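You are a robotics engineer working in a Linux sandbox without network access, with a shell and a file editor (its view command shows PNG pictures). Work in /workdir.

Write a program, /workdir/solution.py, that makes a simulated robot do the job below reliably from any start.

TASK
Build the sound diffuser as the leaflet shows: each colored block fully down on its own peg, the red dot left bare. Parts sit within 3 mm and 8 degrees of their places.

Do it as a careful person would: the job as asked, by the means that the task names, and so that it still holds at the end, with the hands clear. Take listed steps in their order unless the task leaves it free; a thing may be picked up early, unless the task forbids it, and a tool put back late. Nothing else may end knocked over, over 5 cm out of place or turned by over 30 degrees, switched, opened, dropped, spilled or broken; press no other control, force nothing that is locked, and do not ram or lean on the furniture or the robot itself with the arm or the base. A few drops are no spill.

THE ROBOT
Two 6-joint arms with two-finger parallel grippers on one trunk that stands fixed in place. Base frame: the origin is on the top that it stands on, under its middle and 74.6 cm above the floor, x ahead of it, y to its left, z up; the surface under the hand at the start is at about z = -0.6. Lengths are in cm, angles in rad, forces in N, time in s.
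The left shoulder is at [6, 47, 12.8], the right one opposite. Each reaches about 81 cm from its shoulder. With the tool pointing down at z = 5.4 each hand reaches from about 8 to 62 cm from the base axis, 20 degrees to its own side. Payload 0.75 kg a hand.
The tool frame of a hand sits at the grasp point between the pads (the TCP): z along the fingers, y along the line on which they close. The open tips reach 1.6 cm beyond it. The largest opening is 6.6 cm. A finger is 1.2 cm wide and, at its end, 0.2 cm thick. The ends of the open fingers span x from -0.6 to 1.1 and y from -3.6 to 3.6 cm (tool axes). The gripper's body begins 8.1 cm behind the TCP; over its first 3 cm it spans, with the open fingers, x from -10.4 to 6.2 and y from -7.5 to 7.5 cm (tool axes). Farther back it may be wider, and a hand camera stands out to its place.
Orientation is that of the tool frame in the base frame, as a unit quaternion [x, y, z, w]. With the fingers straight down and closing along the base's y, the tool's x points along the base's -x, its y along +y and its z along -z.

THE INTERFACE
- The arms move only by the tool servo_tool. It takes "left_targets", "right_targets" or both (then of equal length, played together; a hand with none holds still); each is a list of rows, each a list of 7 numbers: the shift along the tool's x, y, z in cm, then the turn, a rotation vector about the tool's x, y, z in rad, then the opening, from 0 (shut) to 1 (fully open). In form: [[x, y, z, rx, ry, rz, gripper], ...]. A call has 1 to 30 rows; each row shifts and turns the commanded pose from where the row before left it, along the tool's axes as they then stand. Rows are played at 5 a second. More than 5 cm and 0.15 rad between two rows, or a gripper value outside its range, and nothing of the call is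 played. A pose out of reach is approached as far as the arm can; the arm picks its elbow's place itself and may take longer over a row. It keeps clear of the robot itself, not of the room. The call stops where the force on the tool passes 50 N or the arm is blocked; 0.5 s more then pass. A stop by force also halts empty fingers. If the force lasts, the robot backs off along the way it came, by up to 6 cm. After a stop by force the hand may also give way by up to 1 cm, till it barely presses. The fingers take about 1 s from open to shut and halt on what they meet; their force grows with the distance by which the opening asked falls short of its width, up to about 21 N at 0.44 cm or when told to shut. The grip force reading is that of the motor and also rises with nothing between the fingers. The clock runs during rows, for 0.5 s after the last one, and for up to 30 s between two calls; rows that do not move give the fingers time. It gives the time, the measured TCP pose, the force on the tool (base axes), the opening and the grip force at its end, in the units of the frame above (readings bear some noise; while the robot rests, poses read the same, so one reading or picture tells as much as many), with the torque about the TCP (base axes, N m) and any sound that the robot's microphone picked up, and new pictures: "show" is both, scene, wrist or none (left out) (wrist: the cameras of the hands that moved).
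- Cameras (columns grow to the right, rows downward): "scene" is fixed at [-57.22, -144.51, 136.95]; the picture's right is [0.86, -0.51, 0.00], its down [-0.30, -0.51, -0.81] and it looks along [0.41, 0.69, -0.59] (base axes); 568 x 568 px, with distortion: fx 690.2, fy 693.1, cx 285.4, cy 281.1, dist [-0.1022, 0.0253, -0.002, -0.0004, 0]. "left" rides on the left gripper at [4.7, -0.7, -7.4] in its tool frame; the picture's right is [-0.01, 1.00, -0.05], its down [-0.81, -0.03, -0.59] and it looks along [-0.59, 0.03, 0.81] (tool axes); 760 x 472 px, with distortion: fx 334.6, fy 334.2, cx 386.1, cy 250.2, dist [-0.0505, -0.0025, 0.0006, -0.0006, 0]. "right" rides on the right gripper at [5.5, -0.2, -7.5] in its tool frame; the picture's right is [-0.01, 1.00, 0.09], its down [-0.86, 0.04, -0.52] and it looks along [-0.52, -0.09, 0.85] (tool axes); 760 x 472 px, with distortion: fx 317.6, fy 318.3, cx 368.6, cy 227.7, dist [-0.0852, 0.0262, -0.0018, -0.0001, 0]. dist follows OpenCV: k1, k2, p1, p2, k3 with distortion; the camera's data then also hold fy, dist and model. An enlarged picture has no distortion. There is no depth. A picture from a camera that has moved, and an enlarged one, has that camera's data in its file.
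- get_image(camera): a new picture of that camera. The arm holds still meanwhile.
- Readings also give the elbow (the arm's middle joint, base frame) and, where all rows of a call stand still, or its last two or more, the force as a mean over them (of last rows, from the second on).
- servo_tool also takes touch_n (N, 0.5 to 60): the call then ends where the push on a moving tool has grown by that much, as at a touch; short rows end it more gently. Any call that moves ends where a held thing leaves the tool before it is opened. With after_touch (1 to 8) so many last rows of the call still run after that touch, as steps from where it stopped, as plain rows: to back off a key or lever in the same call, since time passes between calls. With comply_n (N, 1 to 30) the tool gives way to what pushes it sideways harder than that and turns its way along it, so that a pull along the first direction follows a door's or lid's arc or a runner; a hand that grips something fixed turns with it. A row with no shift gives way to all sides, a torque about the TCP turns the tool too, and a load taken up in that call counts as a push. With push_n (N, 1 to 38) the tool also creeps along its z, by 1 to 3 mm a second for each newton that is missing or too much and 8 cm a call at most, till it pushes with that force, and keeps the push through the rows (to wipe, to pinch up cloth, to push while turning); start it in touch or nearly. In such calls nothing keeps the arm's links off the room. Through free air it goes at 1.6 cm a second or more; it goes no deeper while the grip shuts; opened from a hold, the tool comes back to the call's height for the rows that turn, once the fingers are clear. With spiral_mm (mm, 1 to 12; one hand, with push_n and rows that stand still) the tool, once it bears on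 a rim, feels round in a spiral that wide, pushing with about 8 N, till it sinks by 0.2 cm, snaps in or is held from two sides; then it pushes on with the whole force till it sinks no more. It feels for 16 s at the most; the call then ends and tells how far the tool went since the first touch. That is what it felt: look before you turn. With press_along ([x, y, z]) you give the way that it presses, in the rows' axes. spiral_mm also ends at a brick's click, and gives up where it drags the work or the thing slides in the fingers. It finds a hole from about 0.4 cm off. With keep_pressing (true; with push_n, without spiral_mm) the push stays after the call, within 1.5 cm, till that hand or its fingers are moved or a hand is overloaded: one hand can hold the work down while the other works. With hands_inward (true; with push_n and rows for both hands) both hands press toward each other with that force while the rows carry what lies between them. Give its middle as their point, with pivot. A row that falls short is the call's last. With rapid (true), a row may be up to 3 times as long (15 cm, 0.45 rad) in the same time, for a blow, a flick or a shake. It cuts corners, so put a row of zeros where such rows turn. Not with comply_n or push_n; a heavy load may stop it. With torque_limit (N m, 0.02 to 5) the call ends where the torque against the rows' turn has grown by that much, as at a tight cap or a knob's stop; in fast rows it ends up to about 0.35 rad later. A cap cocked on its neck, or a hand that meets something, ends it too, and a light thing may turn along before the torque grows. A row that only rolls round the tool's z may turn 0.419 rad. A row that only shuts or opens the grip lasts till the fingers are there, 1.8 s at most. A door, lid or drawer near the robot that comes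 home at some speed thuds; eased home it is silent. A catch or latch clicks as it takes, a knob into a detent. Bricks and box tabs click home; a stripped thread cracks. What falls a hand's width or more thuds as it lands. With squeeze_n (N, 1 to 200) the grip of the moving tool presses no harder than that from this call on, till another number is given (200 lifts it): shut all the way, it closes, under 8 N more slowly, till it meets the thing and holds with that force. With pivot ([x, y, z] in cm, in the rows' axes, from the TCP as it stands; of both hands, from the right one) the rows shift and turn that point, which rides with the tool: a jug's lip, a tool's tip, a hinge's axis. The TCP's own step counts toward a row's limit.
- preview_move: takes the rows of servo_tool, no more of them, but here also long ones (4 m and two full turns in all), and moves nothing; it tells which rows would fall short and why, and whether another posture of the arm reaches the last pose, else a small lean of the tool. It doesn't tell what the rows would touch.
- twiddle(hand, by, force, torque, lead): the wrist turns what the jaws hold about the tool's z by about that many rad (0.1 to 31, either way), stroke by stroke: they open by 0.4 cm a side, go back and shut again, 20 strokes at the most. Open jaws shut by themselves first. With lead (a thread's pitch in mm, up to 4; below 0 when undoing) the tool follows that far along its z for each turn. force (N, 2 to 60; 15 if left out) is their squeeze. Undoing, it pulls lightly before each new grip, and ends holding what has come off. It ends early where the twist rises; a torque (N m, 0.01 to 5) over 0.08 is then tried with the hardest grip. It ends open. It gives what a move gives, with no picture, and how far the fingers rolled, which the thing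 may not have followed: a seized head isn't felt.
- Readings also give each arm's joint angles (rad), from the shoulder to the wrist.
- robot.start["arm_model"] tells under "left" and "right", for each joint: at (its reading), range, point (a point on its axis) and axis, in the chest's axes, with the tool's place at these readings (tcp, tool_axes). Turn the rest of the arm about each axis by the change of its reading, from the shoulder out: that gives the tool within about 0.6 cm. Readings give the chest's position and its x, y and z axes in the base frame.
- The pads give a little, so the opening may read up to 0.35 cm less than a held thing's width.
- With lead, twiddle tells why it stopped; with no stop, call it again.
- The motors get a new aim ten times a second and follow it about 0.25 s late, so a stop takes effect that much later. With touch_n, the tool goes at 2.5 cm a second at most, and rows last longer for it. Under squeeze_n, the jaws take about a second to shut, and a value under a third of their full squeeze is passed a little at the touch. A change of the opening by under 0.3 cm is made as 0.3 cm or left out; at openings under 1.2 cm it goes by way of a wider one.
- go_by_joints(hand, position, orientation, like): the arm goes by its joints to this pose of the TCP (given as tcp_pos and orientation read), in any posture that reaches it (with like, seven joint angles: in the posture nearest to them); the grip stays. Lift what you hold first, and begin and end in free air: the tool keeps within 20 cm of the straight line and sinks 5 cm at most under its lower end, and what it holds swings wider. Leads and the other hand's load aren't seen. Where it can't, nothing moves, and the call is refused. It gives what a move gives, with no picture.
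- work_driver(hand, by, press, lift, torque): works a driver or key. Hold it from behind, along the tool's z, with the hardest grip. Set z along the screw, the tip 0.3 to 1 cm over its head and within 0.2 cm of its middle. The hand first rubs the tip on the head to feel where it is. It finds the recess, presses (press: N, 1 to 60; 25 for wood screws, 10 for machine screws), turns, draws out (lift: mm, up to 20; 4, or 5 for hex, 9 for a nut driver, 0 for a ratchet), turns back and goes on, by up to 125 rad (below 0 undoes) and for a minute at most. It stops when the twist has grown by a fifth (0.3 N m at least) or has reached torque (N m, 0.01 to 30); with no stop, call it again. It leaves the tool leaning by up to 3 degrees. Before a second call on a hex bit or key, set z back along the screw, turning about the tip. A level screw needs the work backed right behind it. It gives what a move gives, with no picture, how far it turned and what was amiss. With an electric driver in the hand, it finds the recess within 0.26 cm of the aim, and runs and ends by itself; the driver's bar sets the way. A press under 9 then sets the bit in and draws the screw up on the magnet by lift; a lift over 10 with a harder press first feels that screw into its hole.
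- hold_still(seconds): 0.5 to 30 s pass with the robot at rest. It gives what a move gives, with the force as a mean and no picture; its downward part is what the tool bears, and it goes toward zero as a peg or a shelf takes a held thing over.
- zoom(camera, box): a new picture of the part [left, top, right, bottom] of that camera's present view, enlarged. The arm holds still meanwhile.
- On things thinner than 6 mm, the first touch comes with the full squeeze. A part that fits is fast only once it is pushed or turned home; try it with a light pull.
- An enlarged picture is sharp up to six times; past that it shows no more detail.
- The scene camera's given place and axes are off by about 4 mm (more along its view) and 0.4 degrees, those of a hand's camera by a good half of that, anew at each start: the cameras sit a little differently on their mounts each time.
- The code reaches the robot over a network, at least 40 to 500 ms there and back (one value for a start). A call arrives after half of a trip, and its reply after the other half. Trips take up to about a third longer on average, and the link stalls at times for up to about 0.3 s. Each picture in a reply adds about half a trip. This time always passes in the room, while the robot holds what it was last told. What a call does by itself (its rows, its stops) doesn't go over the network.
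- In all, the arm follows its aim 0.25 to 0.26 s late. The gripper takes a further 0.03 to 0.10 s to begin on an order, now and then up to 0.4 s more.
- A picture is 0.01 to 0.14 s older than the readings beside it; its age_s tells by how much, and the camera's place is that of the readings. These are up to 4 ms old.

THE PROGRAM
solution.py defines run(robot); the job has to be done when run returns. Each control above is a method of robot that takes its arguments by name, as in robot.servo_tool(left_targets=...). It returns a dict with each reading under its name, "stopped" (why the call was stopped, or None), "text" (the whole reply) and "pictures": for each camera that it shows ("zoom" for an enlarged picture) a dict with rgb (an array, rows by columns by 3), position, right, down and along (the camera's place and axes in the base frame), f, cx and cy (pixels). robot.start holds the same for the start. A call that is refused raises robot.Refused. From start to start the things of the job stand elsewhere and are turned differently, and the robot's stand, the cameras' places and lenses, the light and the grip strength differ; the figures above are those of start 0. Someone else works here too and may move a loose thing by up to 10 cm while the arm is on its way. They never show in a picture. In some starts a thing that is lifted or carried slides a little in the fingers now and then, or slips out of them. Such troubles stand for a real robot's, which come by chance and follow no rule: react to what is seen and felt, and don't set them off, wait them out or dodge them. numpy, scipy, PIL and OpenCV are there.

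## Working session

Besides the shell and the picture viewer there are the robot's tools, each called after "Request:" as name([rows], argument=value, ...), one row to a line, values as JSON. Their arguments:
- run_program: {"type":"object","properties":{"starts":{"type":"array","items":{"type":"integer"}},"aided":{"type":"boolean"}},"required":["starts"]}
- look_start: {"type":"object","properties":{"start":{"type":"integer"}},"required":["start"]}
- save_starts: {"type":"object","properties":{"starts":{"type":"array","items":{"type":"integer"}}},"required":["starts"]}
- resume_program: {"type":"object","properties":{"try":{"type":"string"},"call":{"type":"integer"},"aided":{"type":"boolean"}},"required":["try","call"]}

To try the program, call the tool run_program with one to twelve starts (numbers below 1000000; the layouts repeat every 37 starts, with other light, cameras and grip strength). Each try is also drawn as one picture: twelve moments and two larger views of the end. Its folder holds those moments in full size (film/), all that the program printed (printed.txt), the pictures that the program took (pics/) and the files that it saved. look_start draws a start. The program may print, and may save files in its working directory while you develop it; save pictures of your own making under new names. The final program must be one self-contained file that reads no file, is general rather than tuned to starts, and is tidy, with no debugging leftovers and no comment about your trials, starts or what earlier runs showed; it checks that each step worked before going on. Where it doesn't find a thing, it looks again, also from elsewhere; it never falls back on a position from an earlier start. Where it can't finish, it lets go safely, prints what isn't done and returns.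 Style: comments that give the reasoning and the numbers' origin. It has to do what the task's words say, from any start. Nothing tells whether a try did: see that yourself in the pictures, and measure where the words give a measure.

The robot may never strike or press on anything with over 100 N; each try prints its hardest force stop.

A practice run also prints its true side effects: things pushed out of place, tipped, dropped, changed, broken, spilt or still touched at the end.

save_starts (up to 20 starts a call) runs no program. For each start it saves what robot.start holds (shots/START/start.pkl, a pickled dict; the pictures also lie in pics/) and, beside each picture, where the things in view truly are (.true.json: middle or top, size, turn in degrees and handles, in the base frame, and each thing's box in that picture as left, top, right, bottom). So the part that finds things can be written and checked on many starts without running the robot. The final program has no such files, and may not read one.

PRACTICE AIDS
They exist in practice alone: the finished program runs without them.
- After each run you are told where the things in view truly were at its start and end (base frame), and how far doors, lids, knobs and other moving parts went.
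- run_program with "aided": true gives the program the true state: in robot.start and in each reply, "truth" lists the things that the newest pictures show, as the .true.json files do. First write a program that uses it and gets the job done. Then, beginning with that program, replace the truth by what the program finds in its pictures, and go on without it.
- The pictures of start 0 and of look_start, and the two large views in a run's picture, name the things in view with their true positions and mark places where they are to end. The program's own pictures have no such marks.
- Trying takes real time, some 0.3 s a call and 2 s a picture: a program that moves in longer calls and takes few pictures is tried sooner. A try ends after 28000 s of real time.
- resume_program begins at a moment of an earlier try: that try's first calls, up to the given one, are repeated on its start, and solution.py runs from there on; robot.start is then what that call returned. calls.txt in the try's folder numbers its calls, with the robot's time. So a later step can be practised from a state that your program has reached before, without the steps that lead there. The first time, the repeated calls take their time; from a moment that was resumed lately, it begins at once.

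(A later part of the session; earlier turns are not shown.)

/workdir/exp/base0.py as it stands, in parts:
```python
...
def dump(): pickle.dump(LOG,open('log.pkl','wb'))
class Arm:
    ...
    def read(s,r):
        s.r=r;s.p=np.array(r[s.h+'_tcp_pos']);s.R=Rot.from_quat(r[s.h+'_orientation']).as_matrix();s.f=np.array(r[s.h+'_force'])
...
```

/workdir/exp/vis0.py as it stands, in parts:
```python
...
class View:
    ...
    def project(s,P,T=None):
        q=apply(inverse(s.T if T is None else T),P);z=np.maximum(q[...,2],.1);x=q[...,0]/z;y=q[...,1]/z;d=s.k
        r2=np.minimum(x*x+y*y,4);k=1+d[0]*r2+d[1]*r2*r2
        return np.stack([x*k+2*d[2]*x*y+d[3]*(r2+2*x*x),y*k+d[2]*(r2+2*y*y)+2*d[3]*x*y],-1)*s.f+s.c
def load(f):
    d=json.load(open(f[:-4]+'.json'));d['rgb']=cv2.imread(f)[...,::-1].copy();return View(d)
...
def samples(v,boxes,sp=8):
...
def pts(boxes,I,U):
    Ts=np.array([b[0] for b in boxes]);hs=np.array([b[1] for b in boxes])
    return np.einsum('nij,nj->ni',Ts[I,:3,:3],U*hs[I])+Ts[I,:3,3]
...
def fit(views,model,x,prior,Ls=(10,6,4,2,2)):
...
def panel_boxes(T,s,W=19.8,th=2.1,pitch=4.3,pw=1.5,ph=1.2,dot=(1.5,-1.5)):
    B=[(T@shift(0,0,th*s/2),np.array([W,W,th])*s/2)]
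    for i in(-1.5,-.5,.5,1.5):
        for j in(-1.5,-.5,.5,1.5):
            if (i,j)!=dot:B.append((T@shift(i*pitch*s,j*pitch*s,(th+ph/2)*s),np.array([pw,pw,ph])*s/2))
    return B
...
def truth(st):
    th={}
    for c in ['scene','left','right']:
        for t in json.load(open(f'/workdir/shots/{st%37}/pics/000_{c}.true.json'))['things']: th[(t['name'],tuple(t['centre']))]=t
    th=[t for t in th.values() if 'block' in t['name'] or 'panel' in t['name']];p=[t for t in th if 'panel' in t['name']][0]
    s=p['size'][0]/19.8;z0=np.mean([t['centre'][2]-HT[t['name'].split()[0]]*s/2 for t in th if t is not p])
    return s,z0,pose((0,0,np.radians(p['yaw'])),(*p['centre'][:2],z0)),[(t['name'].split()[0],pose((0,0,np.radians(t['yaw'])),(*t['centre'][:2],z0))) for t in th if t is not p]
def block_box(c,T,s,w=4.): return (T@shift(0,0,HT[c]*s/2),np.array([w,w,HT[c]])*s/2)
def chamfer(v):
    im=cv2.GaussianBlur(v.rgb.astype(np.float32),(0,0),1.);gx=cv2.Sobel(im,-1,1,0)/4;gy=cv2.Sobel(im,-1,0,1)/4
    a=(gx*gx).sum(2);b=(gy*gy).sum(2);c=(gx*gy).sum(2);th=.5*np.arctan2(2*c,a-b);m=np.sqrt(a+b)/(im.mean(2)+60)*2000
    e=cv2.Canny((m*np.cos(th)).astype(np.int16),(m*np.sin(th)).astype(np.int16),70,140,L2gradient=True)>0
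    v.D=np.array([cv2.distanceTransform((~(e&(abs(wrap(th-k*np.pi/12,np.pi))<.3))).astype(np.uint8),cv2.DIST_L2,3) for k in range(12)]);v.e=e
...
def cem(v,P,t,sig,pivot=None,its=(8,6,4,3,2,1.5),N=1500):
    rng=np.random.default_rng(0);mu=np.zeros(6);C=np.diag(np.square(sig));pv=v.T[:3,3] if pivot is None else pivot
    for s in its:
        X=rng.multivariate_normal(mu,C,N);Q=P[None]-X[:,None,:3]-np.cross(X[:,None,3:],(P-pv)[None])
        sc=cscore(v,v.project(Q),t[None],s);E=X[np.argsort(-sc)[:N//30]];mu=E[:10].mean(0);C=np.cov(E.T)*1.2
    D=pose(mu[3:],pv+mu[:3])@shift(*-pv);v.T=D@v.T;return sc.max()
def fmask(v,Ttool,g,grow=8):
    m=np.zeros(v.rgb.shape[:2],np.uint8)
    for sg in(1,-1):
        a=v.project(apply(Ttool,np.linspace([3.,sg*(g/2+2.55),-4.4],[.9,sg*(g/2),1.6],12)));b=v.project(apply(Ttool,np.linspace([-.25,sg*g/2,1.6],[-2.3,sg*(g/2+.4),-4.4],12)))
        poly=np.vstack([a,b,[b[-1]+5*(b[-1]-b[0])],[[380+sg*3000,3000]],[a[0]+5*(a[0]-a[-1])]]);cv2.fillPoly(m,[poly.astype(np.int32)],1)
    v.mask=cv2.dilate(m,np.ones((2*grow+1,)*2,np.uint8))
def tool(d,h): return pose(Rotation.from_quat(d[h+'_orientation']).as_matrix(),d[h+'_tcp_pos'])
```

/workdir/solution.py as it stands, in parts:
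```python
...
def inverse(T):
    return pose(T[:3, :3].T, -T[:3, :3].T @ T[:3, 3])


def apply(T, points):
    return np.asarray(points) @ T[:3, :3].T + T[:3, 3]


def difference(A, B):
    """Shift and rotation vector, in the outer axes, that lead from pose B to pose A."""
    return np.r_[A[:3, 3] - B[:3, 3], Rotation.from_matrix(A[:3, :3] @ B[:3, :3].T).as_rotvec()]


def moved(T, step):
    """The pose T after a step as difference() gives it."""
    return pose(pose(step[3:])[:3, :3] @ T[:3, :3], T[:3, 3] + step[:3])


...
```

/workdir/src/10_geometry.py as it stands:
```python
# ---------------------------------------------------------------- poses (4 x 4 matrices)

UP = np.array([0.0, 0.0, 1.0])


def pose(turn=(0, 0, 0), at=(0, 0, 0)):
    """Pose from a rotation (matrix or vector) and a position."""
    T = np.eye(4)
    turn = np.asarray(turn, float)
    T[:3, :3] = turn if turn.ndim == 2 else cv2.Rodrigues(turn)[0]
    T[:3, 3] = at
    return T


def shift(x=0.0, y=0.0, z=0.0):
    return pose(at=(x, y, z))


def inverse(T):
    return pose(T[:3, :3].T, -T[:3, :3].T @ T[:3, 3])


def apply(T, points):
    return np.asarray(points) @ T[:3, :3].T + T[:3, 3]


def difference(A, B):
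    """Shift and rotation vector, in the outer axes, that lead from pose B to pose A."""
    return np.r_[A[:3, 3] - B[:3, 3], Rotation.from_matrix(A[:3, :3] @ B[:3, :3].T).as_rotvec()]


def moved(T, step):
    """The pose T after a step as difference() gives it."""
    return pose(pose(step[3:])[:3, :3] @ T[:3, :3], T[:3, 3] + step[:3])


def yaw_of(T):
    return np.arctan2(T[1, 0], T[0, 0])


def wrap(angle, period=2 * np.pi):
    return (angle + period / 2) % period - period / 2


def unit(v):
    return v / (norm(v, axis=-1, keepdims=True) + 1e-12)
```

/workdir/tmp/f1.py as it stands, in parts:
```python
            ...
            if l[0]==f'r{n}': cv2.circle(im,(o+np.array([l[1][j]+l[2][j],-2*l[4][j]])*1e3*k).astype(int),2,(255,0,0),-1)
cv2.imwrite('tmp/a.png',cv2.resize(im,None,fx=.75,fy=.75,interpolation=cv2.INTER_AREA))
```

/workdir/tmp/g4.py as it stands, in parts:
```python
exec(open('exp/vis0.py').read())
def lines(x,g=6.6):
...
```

Request:
run_program(starts=[1,4,5,6,8,9,17,18,21,33])

```text
start 1: the program ran to its end; ended at 73 s after 23 calls; force stops 0; side effects: none; picture: runs/008_start1/film.png
truly, at the start (base frame, cm): diffuser panel middle [33.9, 9.9, 0.8], turned 172.0 degrees; cream block middle [27.5, 24.4, 0.9], turned -154.0 degrees; cream block middle [15.5, -13.3, 0.9], turned 145.0 degrees; cream block middle [27.9, -13.3, 0.9], turned -48.0 degrees; cream block middle [29.0, 42.6, 0.9], turned 118.0 degrees; orange block middle [40.5, -5.0, 2.0], turned 1.0 degrees; orange block middle [33.6, -17.3, 2.0], turned 54.0 degrees; orange block middle [31.9, -7.8, 2.0], turned -85.0 degrees; orange block middle [19.2, 14.4, 2.0], turned -7.0 degrees; teal block middle [50.7, 3.2, 3.2], turned -18.0 degrees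; teal block middle [49.2, 26.1, 3.2], turned -52.0 degrees; teal block middle [53.6, 39.4, 3.2], turned -87.0 degrees; teal block middle [42.6, 32.8, 3.2], turned -7.0 degrees; brown block middle [48.3, -7.1, 4.4], turned 121.0 degrees; brown block middle [54.7, -21.1, 4.4], turned -62.0 degrees; brown block middle [39.0, 23.7, 4.4], turned -91.0 degrees
truly, at the end (base frame, cm): diffuser panel middle [33.9, 9.9, 0.8], turned 172.0 degrees; cream block middle [27.5, 24.4, 0.9], turned -154.0 degrees; cream block middle [15.5, -13.3, 0.9], turned 145.0 degrees; cream block middle [27.9, -13.3, 0.9], turned -48.0 degrees; cream block middle [29.0, 42.6, 0.9], turned 118.0 degrees; orange block middle [40.5, -5.0, 2.0], turned 1.0 degrees; orange block middle [33.6, -17.3, 2.0], turned 54.0 degrees; orange block middle [31.9, -7.8, 2.0], turned -85.0 degrees; orange block middle [19.2, 14.4, 2.0], turned -7.0 degrees; teal block middle [50.7, 3.2, 3.2], turned -18.0 degrees; teal block middle [49.2, 26.1, 3.2], turned -52.0 degrees; teal block middle [53.6, 39.4, 3.2], turned -87.0 degrees; teal block middle [42.6, 32.8, 3.2], turned -7.0 degrees; brown block middle [48.3, -7.1, 4.4], turned 121.0 degrees; brown block middle [54.7, -21.1, 4.4], turned -62.0 degrees; brown block middle [39.0, 23.7, 4.4], turned -91.0 degrees

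start 4: the program ran to its end; ended at 77 s after 23 calls; force stops 0; side effects: none; picture: runs/008_start4/film.png
truly, at the start (base frame, cm): diffuser panel middle [36.0, 7.6, 0.9], turned -80.0 degrees; cream block middle [13.7, 10.7, 1.0], turned -139.0 degrees; cream block middle [30.9, -21.1, 1.0], turned 170.0 degrees; cream block middle [23.5, -7.7, 1.0], turned -61.0 degrees; cream block middle [16.8, 26.2, 1.0], turned -8.0 degrees; orange block middle [43.1, 31.6, 2.2], turned -37.0 degrees; orange block middle [36.8, -24.4, 2.2], turned 79.0 degrees; orange block middle [32.7, -10.9, 2.2], turned -84.0 degrees; orange block middle [17.8, 33.1, 2.2], turned 153.0 degrees; teal block middle [41.1, -9.1, 3.5], turned -122.0 degrees; teal block middle [38.4, -16.9, 3.5], turned -84.0 degrees; teal block middle [27.7, 23.1, 3.5], turned -87.0 degrees; teal block middle [36.5, 31.6, 3.5], turned -108.0 degrees; brown block middle [36.9, 22.2, 4.7], turned -94.0 degrees; brown block middle [56.7, -22.9, 4.7], turned 14.0 degrees; brown block middle [45.9, -20.2, 4.7], turned -132.0 degrees
truly, at the end (base frame, cm): diffuser panel middle [36.0, 7.6, 0.9], turned -80.0 degrees; cream block middle [13.7, 10.7, 1.0], turned -139.0 degrees; cream block middle [30.9, -21.1, 1.0], turned 170.0 degrees; cream block middle [23.5, -7.7, 1.0], turned -61.0 degrees; cream block middle [16.8, 26.2, 1.0], turned -8.0 degrees; orange block middle [43.1, 31.6, 2.2], turned -37.0 degrees; orange block middle [36.8, -24.4, 2.2], turned 79.0 degrees; orange block middle [32.7, -10.9, 2.2], turned -84.0 degrees; orange block middle [17.8, 33.1, 2.2], turned 153.0 degrees; teal block middle [41.1, -9.1, 3.5], turned -122.0 degrees; teal block middle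 [38.4, -16.9, 3.5], turned -84.0 degrees; teal block middle [27.7, 23.1, 3.5], turned -87.0 degrees; teal block middle [36.5, 31.6, 3.5], turned -108.0 degrees; brown block middle [36.9, 22.2, 4.7], turned -94.0 degrees; brown block middle [56.7, -22.9, 4.7], turned 14.0 degrees; brown block middle [45.9, -20.2, 4.7], turned -132.0 degrees

start 5: the program ran to its end; ended at 76 s after 23 calls; force stops 0; side effects: none; picture: runs/008_start5/film.png
truly, at the start (base frame, cm): diffuser panel middle [19.2, 7.7, 1.0], turned -151.0 degrees; cream block middle [9.1, 25.9, 1.1], turned -99.0 degrees; cream block middle [29.7, -9.9, 1.1], turned 23.0 degrees; cream block middle [19.5, -11.0, 1.1], turned 138.0 degrees; cream block middle [19.4, 26.4, 1.1], turned 142.0 degrees; orange block middle [31.3, 30.4, 2.3], turned 18.0 degrees; orange block middle [42.5, 15.5, 2.3], turned -31.0 degrees; orange block middle [39.4, -1.8, 2.3], turned -97.0 degrees; orange block middle [33.1, 20.3, 2.3], turned -110.0 degrees; teal block middle [41.3, -11.6, 3.5], turned 97.0 degrees; teal block middle [39.1, -21.7, 3.5], turned 26.0 degrees; teal block middle [46.5, -0.7, 3.5], turned 167.0 degrees; teal block middle [34.8, 43.0, 3.5], turned -10.0 degrees; brown block middle [39.1, 22.9, 4.8], turned 16.0 degrees; brown block middle [44.6, 9.0, 4.8], turned -74.0 degrees; brown block middle [49.7, -15.4, 4.8], turned 169.0 degrees
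truly, at the end (base frame, cm): diffuser panel middle [19.2, 7.7, 1.0], turned -151.0 degrees; cream block middle [9.1, 25.9, 1.1], turned -99.0 degrees; cream block middle [29.7, -9.9, 1.1], turned 23.0 degrees; cream block middle [19.5, -11.0, 1.1], turned 138.0 degrees; cream block middle [19.4, 26.4, 1.1], turned 142.0 degrees; orange block middle [31.3, 30.4, 2.3], turned 18.0 degrees; orange block middle [42.5, 15.5, 2.3], turned -31.0 degrees; orange block middle [39.4, -1.8, 2.3], turned -97.0 degrees; orange block middle [33.1, 20.3, 2.3], turned -110.0 degrees; teal block middle [41.3, -11.6, 3.5], turned 97.0 degrees; teal block middle [39.1, -21.7, 3.5], turned 26.0 degrees; teal block middle [46.5, -0.7, 3.5], turned 167.0 degrees; teal block middle [34.8, 43.0, 3.5], turned -10.0 degrees; brown block middle [39.1, 22.9, 4.8], turned 16.0 degrees; brown block middle [44.6, 9.0, 4.8], turned -74.0 degrees; brown block middle [49.7, -15.4, 4.8], turned 169.0 degrees

start 6: the program ran to its end; ended at 72 s after 23 calls; force stops 0; side effects: none; picture: runs/008_start6/film.png
truly, at the start (base frame, cm): diffuser panel middle [33.2, 5.1, 0.8], turned -76.0 degrees; cream block middle [13.7, 4.3, 0.9], turned -172.0 degrees; cream block middle [6.4, -27.1, 0.9], turned 157.0 degrees; cream block middle [22.8, -12.5, 0.9], turned 62.0 degrees; cream block middle [0.6, 13.4, 0.9], turned 111.0 degrees; orange block middle [22.3, 17.9, 2.1], turned -81.0 degrees; orange block middle [19.8, -26.3, 2.1], turned 112.0 degrees; orange block middle [42.2, -8.1, 2.1], turned -85.0 degrees; orange block middle [31.1, 23.3, 2.1], turned -80.0 degrees; teal block middle [52.3, -25.9, 3.3], turned 161.0 degrees; teal block middle [33.8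, -16.7, 3.3], turned -68.0 degrees; teal block middle [46.4, -16.7, 3.3], turned -75.0 degrees; teal block middle [15.4, 27.9, 3.3], turned 96.0 degrees; brown block middle [36.8, 25.2, 4.5], turned -89.0 degrees; brown block middle [32.3, 32.3, 4.5], turned -171.0 degrees; brown block middle [34.5, -10.0, 4.5], turned 76.0 degrees
truly, at the end (base frame, cm): diffuser panel middle [33.2, 5.1, 0.8], turned -76.0 degrees; cream block middle [13.7, 4.3, 0.9], turned -172.0 degrees; cream block middle [6.4, -27.1, 0.9], turned 157.0 degrees; cream block middle [22.8, -12.5, 0.9], turned 62.0 degrees; cream block middle [0.6, 13.4, 0.9], turned 111.0 degrees; orange block middle [22.3, 17.9, 2.1], turned -81.0 degrees; orange block middle [19.8, -26.3, 2.1], turned 112.0 degrees; orange block middle [42.2, -8.1, 2.1], turned -85.0 degrees; orange block middle [31.1, 23.3, 2.1], turned -80.0 degrees; teal block middle [52.3, -25.9, 3.3], turned 161.0 degrees; teal block middle [33.8, -16.7, 3.3], turned -68.0 degrees; teal block middle [46.4, -16.7, 3.3], turned -75.0 degrees; teal block middle [15.4, 27.9, 3.3], turned 96.0 degrees; brown block middle [36.8, 25.2, 4.5], turned -89.0 degrees; brown block middle [32.3, 32.3, 4.5], turned -171.0 degrees; brown block middle [34.5, -10.0, 4.5], turned 76.0 degrees

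start 8: the program ran to its end; ended at 75 s after 23 calls; force stops 0; side effects: none; picture: runs/008_start8/film.png
truly, at the start (base frame, cm): diffuser panel middle [42.8, 4.8, 0.9], turned -104.0 degrees; cream block middle [22.2, 13.4, 1.0], turned 65.0 degrees; cream block middle [22.2, -15.4, 1.0], turned 88.0 degrees; cream block middle [16.7, -10.4, 1.0], turned -104.0 degrees; cream block middle [28.6, 21.2, 1.0], turned -119.0 degrees; orange block middle [46.5, -21.2, 2.3], turned -73.0 degrees; orange block middle [28.5, -25.7, 2.3], turned 109.0 degrees; orange block middle [34.1, -16.2, 2.3], turned -2.0 degrees; orange block middle [53.3, 32.1, 2.3], turned 143.0 degrees; teal block middle [47.7, -12.4, 3.6], turned -63.0 degrees; teal block middle [37.1, 24.3, 3.6], turned 173.0 degrees; teal block middle [41.2, -10.0, 3.6], turned -102.0 degrees; teal block middle [53.9, -26.9, 3.6], turned 155.0 degrees; brown block middle [41.2, 31.6, 5.0], turned -136.0 degrees; brown block middle [31.1, 31.8, 5.0], turned -2.0 degrees; brown block middle [48.9, 20.5, 5.0], turned -164.0 degrees
truly, at the end (base frame, cm): diffuser panel middle [42.8, 4.8, 0.9], turned -104.0 degrees; cream block middle [22.2, 13.4, 1.0], turned 65.0 degrees; cream block middle [22.2, -15.4, 1.0], turned 88.0 degrees; cream block middle [16.7, -10.4, 1.0], turned -104.0 degrees; cream block middle [28.6, 21.2, 1.0], turned -119.0 degrees; orange block middle [46.5, -21.2, 2.3], turned -73.0 degrees; orange block middle [28.5, -25.7, 2.3], turned 109.0 degrees; orange block middle [34.1, -16.2, 2.3], turned -2.0 degrees; orange block middle [53.3, 32.1, 2.3], turned 143.0 degrees; teal block middle [47.7, -12.4, 3.6], turned -63.0 degrees; teal block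 middle [37.1, 24.3, 3.6], turned 173.0 degrees; teal block middle [41.2, -10.0, 3.6], turned -102.0 degrees; teal block middle [53.9, -26.9, 3.6], turned 155.0 degrees; brown block middle [41.2, 31.6, 5.0], turned -136.0 degrees; brown block middle [31.1, 31.8, 5.0], turned -2.0 degrees; brown block middle [48.9, 20.5, 5.0], turned -164.0 degrees

start 9: the program ran to its end; ended at 78 s after 23 calls; force stops 0; side effects: none; picture: runs/008_start9/film.png
truly, at the start (base frame, cm): diffuser panel middle [18.8, 6.2, 0.8], turned 95.0 degrees; cream block middle [1.9, 14.3, 0.9], turned 98.0 degrees; cream block middle [24.7, -22.5, 0.9], turned 5.0 degrees; cream block middle [23.8, -8.8, 0.9], turned 132.0 degrees; cream block middle [6.1, 26.0, 0.9], turned -126.0 degrees; orange block middle [14.8, 25.7, 2.3], turned 151.0 degrees; orange block middle [17.7, -23.8, 2.3], turned -176.0 degrees; orange block middle [27.8, 26.6, 2.3], turned -80.0 degrees; orange block middle [23.8, 33.2, 2.3], turned -40.0 degrees; teal block middle [31.0, -8.3, 3.6], turned -70.0 degrees; teal block middle [43.3, -17.8, 3.6], turned 129.0 degrees; teal block middle [50.5, -20.2, 3.6], turned -32.0 degrees; teal block middle [32.2, 32.7, 3.6], turned -10.0 degrees; brown block middle [31.4, -15.2, 5.0], turned 76.0 degrees; brown block middle [40.2, 23.3, 5.0], turned -66.0 degrees; brown block middle [39.4, -9.1, 5.0], turned -76.0 degrees
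truly, at the end (base frame, cm): diffuser panel middle [18.8, 6.2, 0.8], turned 95.0 degrees; cream block middle [1.9, 14.3, 0.9], turned 98.0 degrees; cream block middle [24.7, -22.5, 0.9], turned 5.0 degrees; cream block middle [23.8, -8.8, 0.9], turned 132.0 degrees; cream block middle [6.1, 26.0, 0.9], turned -126.0 degrees; orange block middle [14.8, 25.7, 2.3], turned 151.0 degrees; orange block middle [17.7, -23.8, 2.3], turned -176.0 degrees; orange block middle [27.8, 26.6, 2.3], turned -80.0 degrees; orange block middle [23.8, 33.2, 2.3], turned -40.0 degrees; teal block middle [31.0, -8.3, 3.6], turned -70.0 degrees; teal block middle [43.3, -17.8, 3.6], turned 129.0 degrees; teal block middle [50.5, -20.2, 3.6], turned -32.0 degrees; teal block middle [32.2, 32.7, 3.6], turned -10.0 degrees; brown block middle [31.4, -15.2, 5.0], turned 76.0 degrees; brown block middle [40.2, 23.3, 5.0], turned -66.0 degrees; brown block middle [39.4, -9.1, 5.0], turned -76.0 degrees

start 17: the program ran to its end; ended at 75 s after 23 calls; force stops 0; side effects: none; picture: runs/008_start17/film.png
truly, at the start (base frame, cm): diffuser panel middle [33.5, 12.3, 1.4], turned 165.0 degrees; cream block middle [16.5, 29.2, 1.5], turned -101.0 degrees; cream block middle [10.3, -8.3, 1.5], turned -169.0 degrees; cream block middle [13.3, 8.1, 1.5], turned 127.0 degrees; cream block middle [9.7, 31.8, 1.5], turned -171.0 degrees; orange block middle [27.7, 30.8, 2.9], turned -165.0 degrees; orange block middle [25.5, -11.8, 2.9], turned -63.0 degrees; orange block middle [31.2, -4.6, 2.9], turned -95.0 degrees; orange block middle [32.0, 40.4, 2.9], turned 140.0 degrees; teal block middle [37.7, 29.6, 4.2], turned -91.0 degrees; teal block middle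 [36.1, -17.2, 4.2], turned 158.0 degrees; teal block middle [45.1, -2.8, 4.2], turned 86.0 degrees; teal block middle [44.7, -10.6, 4.2], turned -139.0 degrees; brown block middle [44.3, 27.6, 5.5], turned -114.0 degrees; brown block middle [41.7, 43.5, 5.5], turned -101.0 degrees; brown block middle [38.1, -6.4, 5.5], turned -90.0 degrees
truly, at the end (base frame, cm): diffuser panel middle [33.5, 12.3, 1.4], turned 165.0 degrees; cream block middle [16.5, 29.2, 1.5], turned -101.0 degrees; cream block middle [10.3, -8.3, 1.5], turned -169.0 degrees; cream block middle [13.3, 8.1, 1.5], turned 127.0 degrees; cream block middle [9.7, 31.8, 1.5], turned -171.0 degrees; orange block middle [27.7, 30.8, 2.9], turned -165.0 degrees; orange block middle [25.5, -11.8, 2.9], turned -63.0 degrees; orange block middle [31.2, -4.6, 2.9], turned -95.0 degrees; orange block middle [32.0, 40.4, 2.9], turned 140.0 degrees; teal block middle [37.7, 29.6, 4.2], turned -91.0 degrees; teal block middle [36.1, -17.2, 4.2], turned 158.0 degrees; teal block middle [45.1, -2.8, 4.2], turned 86.0 degrees; teal block middle [44.7, -10.6, 4.2], turned -139.0 degrees; brown block middle [44.3, 27.6, 5.5], turned -114.0 degrees; brown block middle [41.7, 43.5, 5.5], turned -101.0 degrees; brown block middle [38.1, -6.4, 5.5], turned -90.0 degrees

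start 18: the program ran to its end; ended at 75 s after 23 calls; force stops 0; side effects: none; picture: runs/008_start18/film.png
truly, at the start (base frame, cm): diffuser panel middle [39.0, 4.9, 1.4], turned -94.0 degrees; cream block middle [23.8, 13.4, 1.5], turned -48.0 degrees; cream block middle [24.5, -24.0, 1.5], turned -173.0 degrees; cream block middle [26.2, -9.3, 1.5], turned -113.0 degrees; cream block middle [5.1, 13.5, 1.5], turned 124.0 degrees; orange block middle [23.2, 7.1, 2.6], turned 176.0 degrees; orange block middle [32.7, -19.4, 2.6], turned 15.0 degrees; orange block middle [22.7, -2.4, 2.6], turned -72.0 degrees; orange block middle [46.7, -10.0, 2.6], turned 137.0 degrees; teal block middle [42.7, 29.8, 3.8], turned -39.0 degrees; teal block middle [54.6, -23.2, 3.8], turned 124.0 degrees; teal block middle [40.7, -10.2, 3.8], turned -1.0 degrees; teal block middle [33.9, 21.5, 3.8], turned 103.0 degrees; brown block middle [42.0, 22.6, 5.0], turned -82.0 degrees; brown block middle [65.5, -12.2, 5.0], turned 105.0 degrees; brown block middle [35.0, 37.0, 5.0], turned -98.0 degrees
truly, at the end (base frame, cm): diffuser panel middle [39.0, 4.9, 1.4], turned -94.0 degrees; cream block middle [23.8, 13.4, 1.5], turned -48.0 degrees; cream block middle [24.5, -24.0, 1.5], turned -173.0 degrees; cream block middle [26.2, -9.3, 1.5], turned -113.0 degrees; cream block middle [5.1, 13.5, 1.5], turned 124.0 degrees; orange block middle [23.2, 7.1, 2.6], turned 176.0 degrees; orange block middle [32.7, -19.4, 2.6], turned 15.0 degrees; orange block middle [22.7, -2.4, 2.6], turned -72.0 degrees; orange block middle [46.7, -10.0, 2.6], turned 137.0 degrees; teal block middle [42.7, 29.8, 3.8], turned -39.0 degrees; teal block middle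 [54.6, -23.2, 3.8], turned 124.0 degrees; teal block middle [40.7, -10.2, 3.8], turned -1.0 degrees; teal block middle [33.9, 21.5, 3.8], turned 103.0 degrees; brown block middle [42.0, 22.6, 5.0], turned -82.0 degrees; brown block middle [65.5, -12.2, 5.0], turned 105.0 degrees; brown block middle [35.0, 37.0, 5.0], turned -98.0 degrees

start 21: the program ran to its end; ended at 83 s after 23 calls; force stops 0; side effects: none; picture: runs/008_start21/film.png
truly, at the start (base frame, cm): diffuser panel middle [31.9, 10.8, 1.0], turned 2.0 degrees; cream block middle [27.0, 31.4, 1.1], turned -79.0 degrees; cream block middle [19.4, -17.6, 1.1], turned -75.0 degrees; cream block middle [16.0, 1.1, 1.1], turned -113.0 degrees; cream block middle [15.0, 31.0, 1.1], turned 32.0 degrees; orange block middle [39.8, -6.0, 2.4], turned -90.0 degrees; orange block middle [33.6, -14.7, 2.4], turned -146.0 degrees; orange block middle [33.6, -4.7, 2.4], turned -92.0 degrees; orange block middle [51.1, 33.7, 2.4], turned 66.0 degrees; teal block middle [48.3, -7.9, 3.7], turned 2.0 degrees; teal block middle [53.2, 21.9, 3.7], turned -98.0 degrees; teal block middle [40.5, -13.6, 3.7], turned -99.0 degrees; teal block middle [31.8, 39.0, 3.7], turned 147.0 degrees; brown block middle [34.1, 27.4, 5.0], turned 170.0 degrees; brown block middle [52.3, -26.9, 5.0], turned -22.0 degrees; brown block middle [38.6, 32.5, 5.0], turned -131.0 degrees
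truly, at the end (base frame, cm): diffuser panel middle [31.9, 10.8, 1.0], turned 2.0 degrees; cream block middle [27.0, 31.4, 1.1], turned -79.0 degrees; cream block middle [19.4, -17.6, 1.1], turned -75.0 degrees; cream block middle [16.0, 1.1, 1.1], turned -113.0 degrees; cream block middle [15.0, 31.0, 1.1], turned 32.0 degrees; orange block middle [39.8, -6.0, 2.4], turned -90.0 degrees; orange block middle [33.6, -14.7, 2.4], turned -146.0 degrees; orange block middle [33.6, -4.7, 2.4], turned -92.0 degrees; orange block middle [51.1, 33.7, 2.4], turned 66.0 degrees; teal block middle [48.3, -7.9, 3.7], turned 2.0 degrees; teal block middle [53.2, 21.9, 3.7], turned -98.0 degrees; teal block middle [40.5, -13.6, 3.7], turned -99.0 degrees; teal block middle [31.8, 39.0, 3.7], turned 147.0 degrees; brown block middle [34.1, 27.4, 5.0], turned 170.0 degrees; brown block middle [52.3, -26.9, 5.0], turned -22.0 degrees; brown block middle [38.6, 32.5, 5.0], turned -131.0 degrees

start 33: the program ran to its end; ended at 73 s after 23 calls; force stops 0; side effects: none; picture: runs/008_start33/film.png
truly, at the start (base frame, cm): diffuser panel middle [31.8, 18.3, 1.7], turned -116.0 degrees; cream block middle [9.3, 31.3, 1.8], turned 138.0 degrees; cream block middle [7.2, 7.3, 1.8], turned 6.0 degrees; cream block middle [23.3, -0.9, 1.8], turned 103.0 degrees; cream block middle [26.7, 39.6, 1.8], turned 118.0 degrees; orange block middle [37.7, 42.1, 3.1], turned -80.0 degrees; orange block middle [47.3, 41.2, 3.1], turned -71.0 degrees; orange block middle [54.6, 46.4, 3.1], turned 128.0 degrees; orange block middle [33.6, 48.5, 3.1], turned 12.0 degrees; teal block middle [41.1, 2.9, 4.4], turned 144.0 degrees; teal block middle [48.1, -3.9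, 4.4], turned 122.0 degrees; teal block middle [49.0, 11.1, 4.4], turned -110.0 degrees; teal block middle [32.4, -0.6, 4.4], turned -103.0 degrees; brown block middle [52.3, 29.4, 5.7], turned -123.0 degrees; brown block middle [39.0, -9.7, 5.7], turned -107.0 degrees; brown block middle [28.6, -6.8, 5.7], turned -95.0 degrees
truly, at the end (base frame, cm): diffuser panel middle [31.8, 18.3, 1.7], turned -116.0 degrees; cream block middle [9.3, 31.3, 1.8], turned 138.0 degrees; cream block middle [7.2, 7.3, 1.8], turned 6.0 degrees; cream block middle [23.3, -0.9, 1.8], turned 103.0 degrees; cream block middle [26.7, 39.6, 1.8], turned 118.0 degrees; orange block middle [37.7, 42.1, 3.1], turned -80.0 degrees; orange block middle [47.3, 41.2, 3.1], turned -71.0 degrees; orange block middle [54.6, 46.4, 3.1], turned 128.0 degrees; orange block middle [33.6, 48.5, 3.1], turned 12.0 degrees; teal block middle [41.1, 2.9, 4.4], turned 144.0 degrees; teal block middle [48.1, -3.9, 4.4], turned 122.0 degrees; teal block middle [49.0, 11.1, 4.4], turned -110.0 degrees; teal block middle [32.4, -0.6, 4.4], turned -103.0 degrees; brown block middle [52.3, 29.4, 5.7], turned -123.0 degrees; brown block middle [39.0, -9.7, 5.7], turned -107.0 degrees; brown block middle [28.6, -6.8, 5.7], turned -95.0 degrees
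```

```bash
cd /workdir; cp solution.py exp/survey_collect.py
cat > tmp/c1.py <<'E'
exec(open('exp/vis0.py').read())
MT=pickle.load(open('tmp/mounts.pkl','rb'));OUT=[];ERR={}
for st in range(40):
    s,z0,P,B=truth(st)
    try: LG=pickle.load(open(f'runs/008_start{st}/log.pkl','rb'))
    except Exception: LG=[pickle.load(open(f'shots/{st}/start.pkl','rb'))]
    for k,d in enumerate(LG):
      for h in('left','right'):
        if h not in d['pictures']: continue
        mount=MT[2*st+(h=='right')];v=View(d['pictures'][h]);T=tool(d,h);v.T=T@mount;fmask(v,T,6.6);chamfer(v)
        boxes=panel_boxes(P,s,th=2.1,pw=1.6,ph=1.)+[block_box(c,Q,s) for c,Q in B]
        I,U,u,t=samples(v,boxes,14)
        if len(I)<60: continue
        sc=cem(v,pts(boxes,I,U),t,[.3,.3,.3,.04,.04,.04],T[:3,3],N=600);T1=v.T.copy()
        if sc<.6: print(st,k,h,sc);continue
        x,m,n=fit([v],lambda x:(boxes,[moved(T1,x)]),np.zeros(6),lambda x:x,(3,2));e=difference(v.T@inverse(mount),T);ERR.setdefault((st,h),[]).append(e)
        lab=np.zeros(v.rgb.shape[:2],np.uint8);names=['panel']*16+[c for c,_ in B];C=np.array(list(itertools.product((-1,1),repeat=3)))
        for i in [0]+sorted(range(16,len(boxes)),key=lambda i:-norm(boxes[i][0][:2,3]-v.T[:2,3])):
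            X=apply(boxes[i][0],C*boxes[i][1]);q=apply(inverse(v.T),X)
            if (norm(q[:,:2],axis=1)<2*q[:,2]).all(): cv2.fillConvexPoly(lab,cv2.convexHull(v.project(X).astype(np.int32)),i+1)
        im=cv2.GaussianBlur(v.rgb.astype(np.float32),(0,0),1.2);px=im[v.mask==0][::7];g=px.min(1);w=np.median(px[(g>=np.percentile(g,70))&(g<=np.percentile(g,92))],0)
        OUT.append((st,k,h,'white',w[None]))
        for i in [-1,0]+list(range(16,len(boxes))):
            mk=cv2.erode(((lab==i+1)&(v.mask==0)).astype(np.uint8),np.ones((7,7)))>0
            if i<0:
                t=np.zeros_like(lab);G=np.array([[x,y,z0] for x in range(8,46) for y in range(-12,38)]);q=apply(inverse(v.T),G)
                for p in v.project(G[norm(q[:,:2],axis=1)<2*q[:,2]]).astype(int): cv2.circle(t,tuple(p),6,1,-1)
                mk&=t>0
            if mk.sum()>300: OUT.append((st,k,h,'table' if i<0 else names[i],im[mk][np.random.randint(0,mk.sum(),40)]/w))
pickle.dump((OUT,ERR),open('tmp/col.pkl','wb'))
E
time python3 tmp/c1.py | wc -l
cat > tmp/c2.py <<'E'
exec(open('exp/vis0.py').read())
OUT,ERR=pickle.load(open('tmp/col.pkl','rb'));k=np.array([1,1,1,57.3,57.3,57.3])
for a,e in ERR.items():
    if len(e)>3: print(a,(np.mean(e,0)*k).round(1),(np.std(e,0)*k).round(2))
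W=np.vstack([o[4] for o in OUT if o[3]=='white']);print(np.percentile(W,[0,5,50,95,100],axis=0))
im=np.full((700,1400,3),255,np.uint8);col=dict(table=(150,150,150),panel=(200,0,200),cream=(0,200,200),orange=(0,100,255),teal=(150,150,0),brown=(0,30,90))
for st,k,h,n,c in OUT:
    if n=='white':continue
    l=np.log(c+.04)
    for r,g,b in l:
        cv2.circle(im,(int(380+(r-g)*250),int(600-(g-b)*250)),1,col[n],-1);cv2.circle(im,(int(950+(r-b)*150),int(100-max(r,g)*250)),1,col[n],-1)
for t in np.arange(-3,3,.5):
    cv2.putText(im,str(t),(int(380+t*250),690),0,.4,(0,0,0)) if t<1.3 else 0;cv2.putText(im,str(t),(0,int(600-t*250)),0,.4,(0,0,0));cv2.putText(im,str(t),(int(950+t*150),675),0,.4,(0,0,0)) if t>-2 else 0;cv2.putText(im,str(t),(1360,int(100-t*250)),0,.4,(0,0,0))
cv2.imwrite('tmp/a.png',im)
E
python3 tmp/c2.py
```

```text
3
(1, 'left') [ 0.2 -0.3  0.1  1.1 -1.4 -1.3] [0.15 0.21 0.1  0.43 0.38 0.18]
(1, 'right') [ 0.3 -0.5  0.2 -0.8  2.4  4. ] [0.09 0.1  0.18 1.3  0.7  0.47]
(4, 'left') [0.2 0.4 0.2 1.1 1.  1.5] [0.07 0.13 0.14 0.64 0.59 0.23]
(4, 'right') [ 0.1  0.2  0.3 -0.7 -0.7  2.1] [0.08 0.1  0.16 0.8  0.39 0.27]
(5, 'left') [-0.1 -0.2  0.2 -1.5 -0.3  1.4] [0.07 0.09 0.11 0.36 0.62 0.21]
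(5, 'right') [-0.5  0.6  0.3  2.4 -1.  -0.7] [0.08 0.09 0.1  0.3  0.41 0.7 ]
(6, 'left') [ 0.6 -0.2  0.3  3.5 -4.9  0.7] [0.27 0.25 0.29 1.59 1.21 0.4 ]
(6, 'right') [-0.1  0.2  0.3  1.7  0.7  4. ] [0.06 0.06 0.11 1.37 0.65 0.47]
(8, 'left') [ 0.1  0.   0.1  1.3 -1.  -2.2] [0.13 0.12 0.08 0.42 0.45 0.16]
(8, 'right') [-0.   0.1  0.3  0.4 -0.5 -1.4] [0.06 0.07 0.06 0.35 0.2  0.15]
(9, 'left') [-0.2 -0.1 -0.3  0.2 -0.4  3.3] [0.14 0.27 0.26 0.67 0.29 0.15]
(9, 'right') [-0.  -0.4  0.1  0.6  2.8 -1. ] [0.13 0.1  0.32 0.51 0.15 0.37]
(17, 'left') [ 0.3  0.   0.2  1.4 -0.6 -5.3] [0.14 0.09 0.13 0.94 0.66 0.33]
(17, 'right') [ 0.1 -0.3  0.4 -0.3  0.5  0.2] [0.12 0.09 0.04 0.2  0.3  0.32]
(18, 'left') [ 0.2  0.   0.1  1.5 -0.2 -0.7] [0.1  0.06 0.09 0.22 0.45 0.17]
(18, 'right') [ 0.3 -0.5  0.1 -2.3  0.9  1.6] [0.16 0.09 0.12 0.43 0.49 0.74]
(21, 'left') [-0.3 -0.2  0.3 -2.9  1.1 -4. ] [0.13 0.1  0.1  0.88 1.57 0.37]
(21, 'right') [ 0.2  0.2  0.2 -1.1 -1.3 -1.2] [0.07 0.07 0.13 0.42 0.17 0.2 ]
(33, 'left') [ 0.2 -0.1 -0.5 -0.9  1.1 -2.4] [0.28 0.2  0.09 0.87 0.55 0.18]
(33, 'right') [-0.   0.2  0.2 -0.1 -1.2  2.2] [0.11 0.05 0.08 0.66 0.34 0.18]
[[124.275 112.921  93.599]
 [148.47  140.329 125.959]
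 [192.661 184.567 162.959]
 [245.658 220.441 203.299]
 [254.499 247.757 232.51 ]]
real	1m9.321s
user	1m8.841s
sys	0m0.954s
```

View /workdir/tmp/a.png

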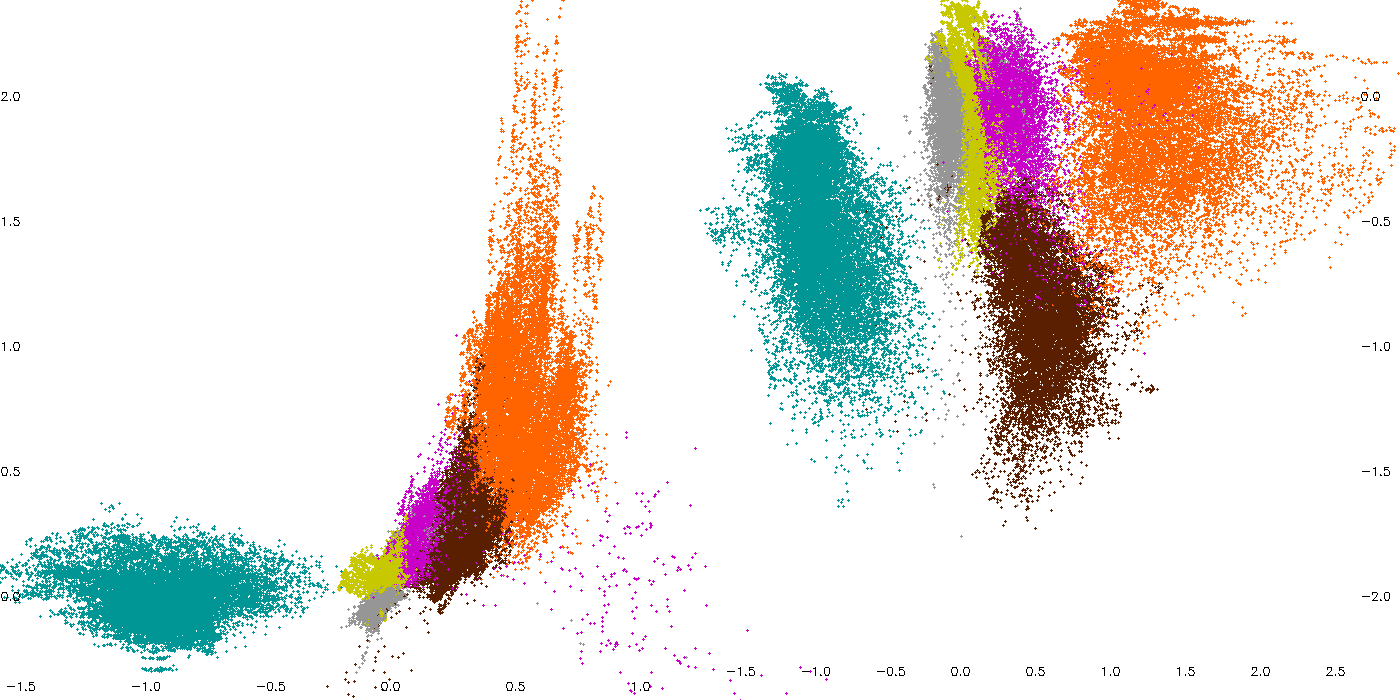

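```bash
cd /workdir; cat > tmp/g7.py <<'E'
exec(open('exp/vis0.py').read())
v3,v4,v5=[load(f'runs/003_start20/pics/00{i}_zoom.png') for i in(3,4,5)]
for v in(v3,v4,v5): v.T=moved(v.T0,np.array([-0.31,0.421,0.637,-0.001,-0.001,0.001]))
# chart frame: x right, y up the sheet, z toward reader
def fr(x): return pose((0,0,x[3]),x[:3])@pose((0,0,-np.pi/2))@pose((x[4],0,0))
def res(x):
    T=fr(x);h=x[5]/2;r=[]
    for v,p,u in[(v4,(h,h),(408,78)),(v4,(h,-h),(497,277)),(v4,(-h,-h),(308,417)),(v4,(-h,h),(201,220)),(v3,(x[6],x[7]),(366,33)),(v3,(x[6],x[8]),(476,296)),(v3,(x[9],x[8]),(161,528)),(v4,(x[10],-x[10]),(449.5,270.5)),(v4,(x[11],x[11]),(399,104)),(v4,(-x[11],x[11]),(225,228)),(v4,(-x[11],-x[11]),(312,393))]:
        r+=list(v.project(apply(T,[*p,0]))-u)
    return np.r_[r,apply(T,[0,x[8],0])[2]*10-2]
o=least_squares(res,[55,-3,6,0,1,11,8,22,-7,-30,3.5,4.5]);print(o.x,np.std(o.fun),o.x[10:]/o.x[5]*19.8,o.x[6:10]/o.x[5]*19.8)
print('dot dia',51/v5.f[0]*apply(inverse(v5.T),[32.7,1.4,2.1])[2])
out=[]
for st in(13,5,0):
    v=load(f'shots/{st}/pics/000_scene.png');im=v.rgb[...,::-1].copy();a=np.linspace(0,6.3,30)
    for x,z,r in((0,0,5),(0,3,5),(0,7,3.5),(-3,20,2),(-6,35,2)):
        for u in v.project(np.c_[x+r*np.cos(a),r*np.sin(a),a*0+z]): cv2.circle(im,tuple(u.round().astype(int)),0,(0,255,0))
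    c=v.project(np.zeros(3)).astype(int);im=cv2.copyMakeBorder(im,300,300,300,300,0);out.append(cv2.resize(im[c[1]+100:c[1]+350,c[0]+130:c[0]+360],None,fx=2,fy=2))
cv2.imwrite('tmp/a.png',np.hstack(out))
E
python3 tmp/g7.py
```

```text
[ 58.653  -6.696   6.098  -0.046   1.054  10.976   8.799  25.087  -6.783 -35.457   3.612   4.673] 0.8252981356387113 [6.515 8.43 ] [ 15.873  45.254 -12.235 -63.961]
dot dia 2.9364380177083493
```

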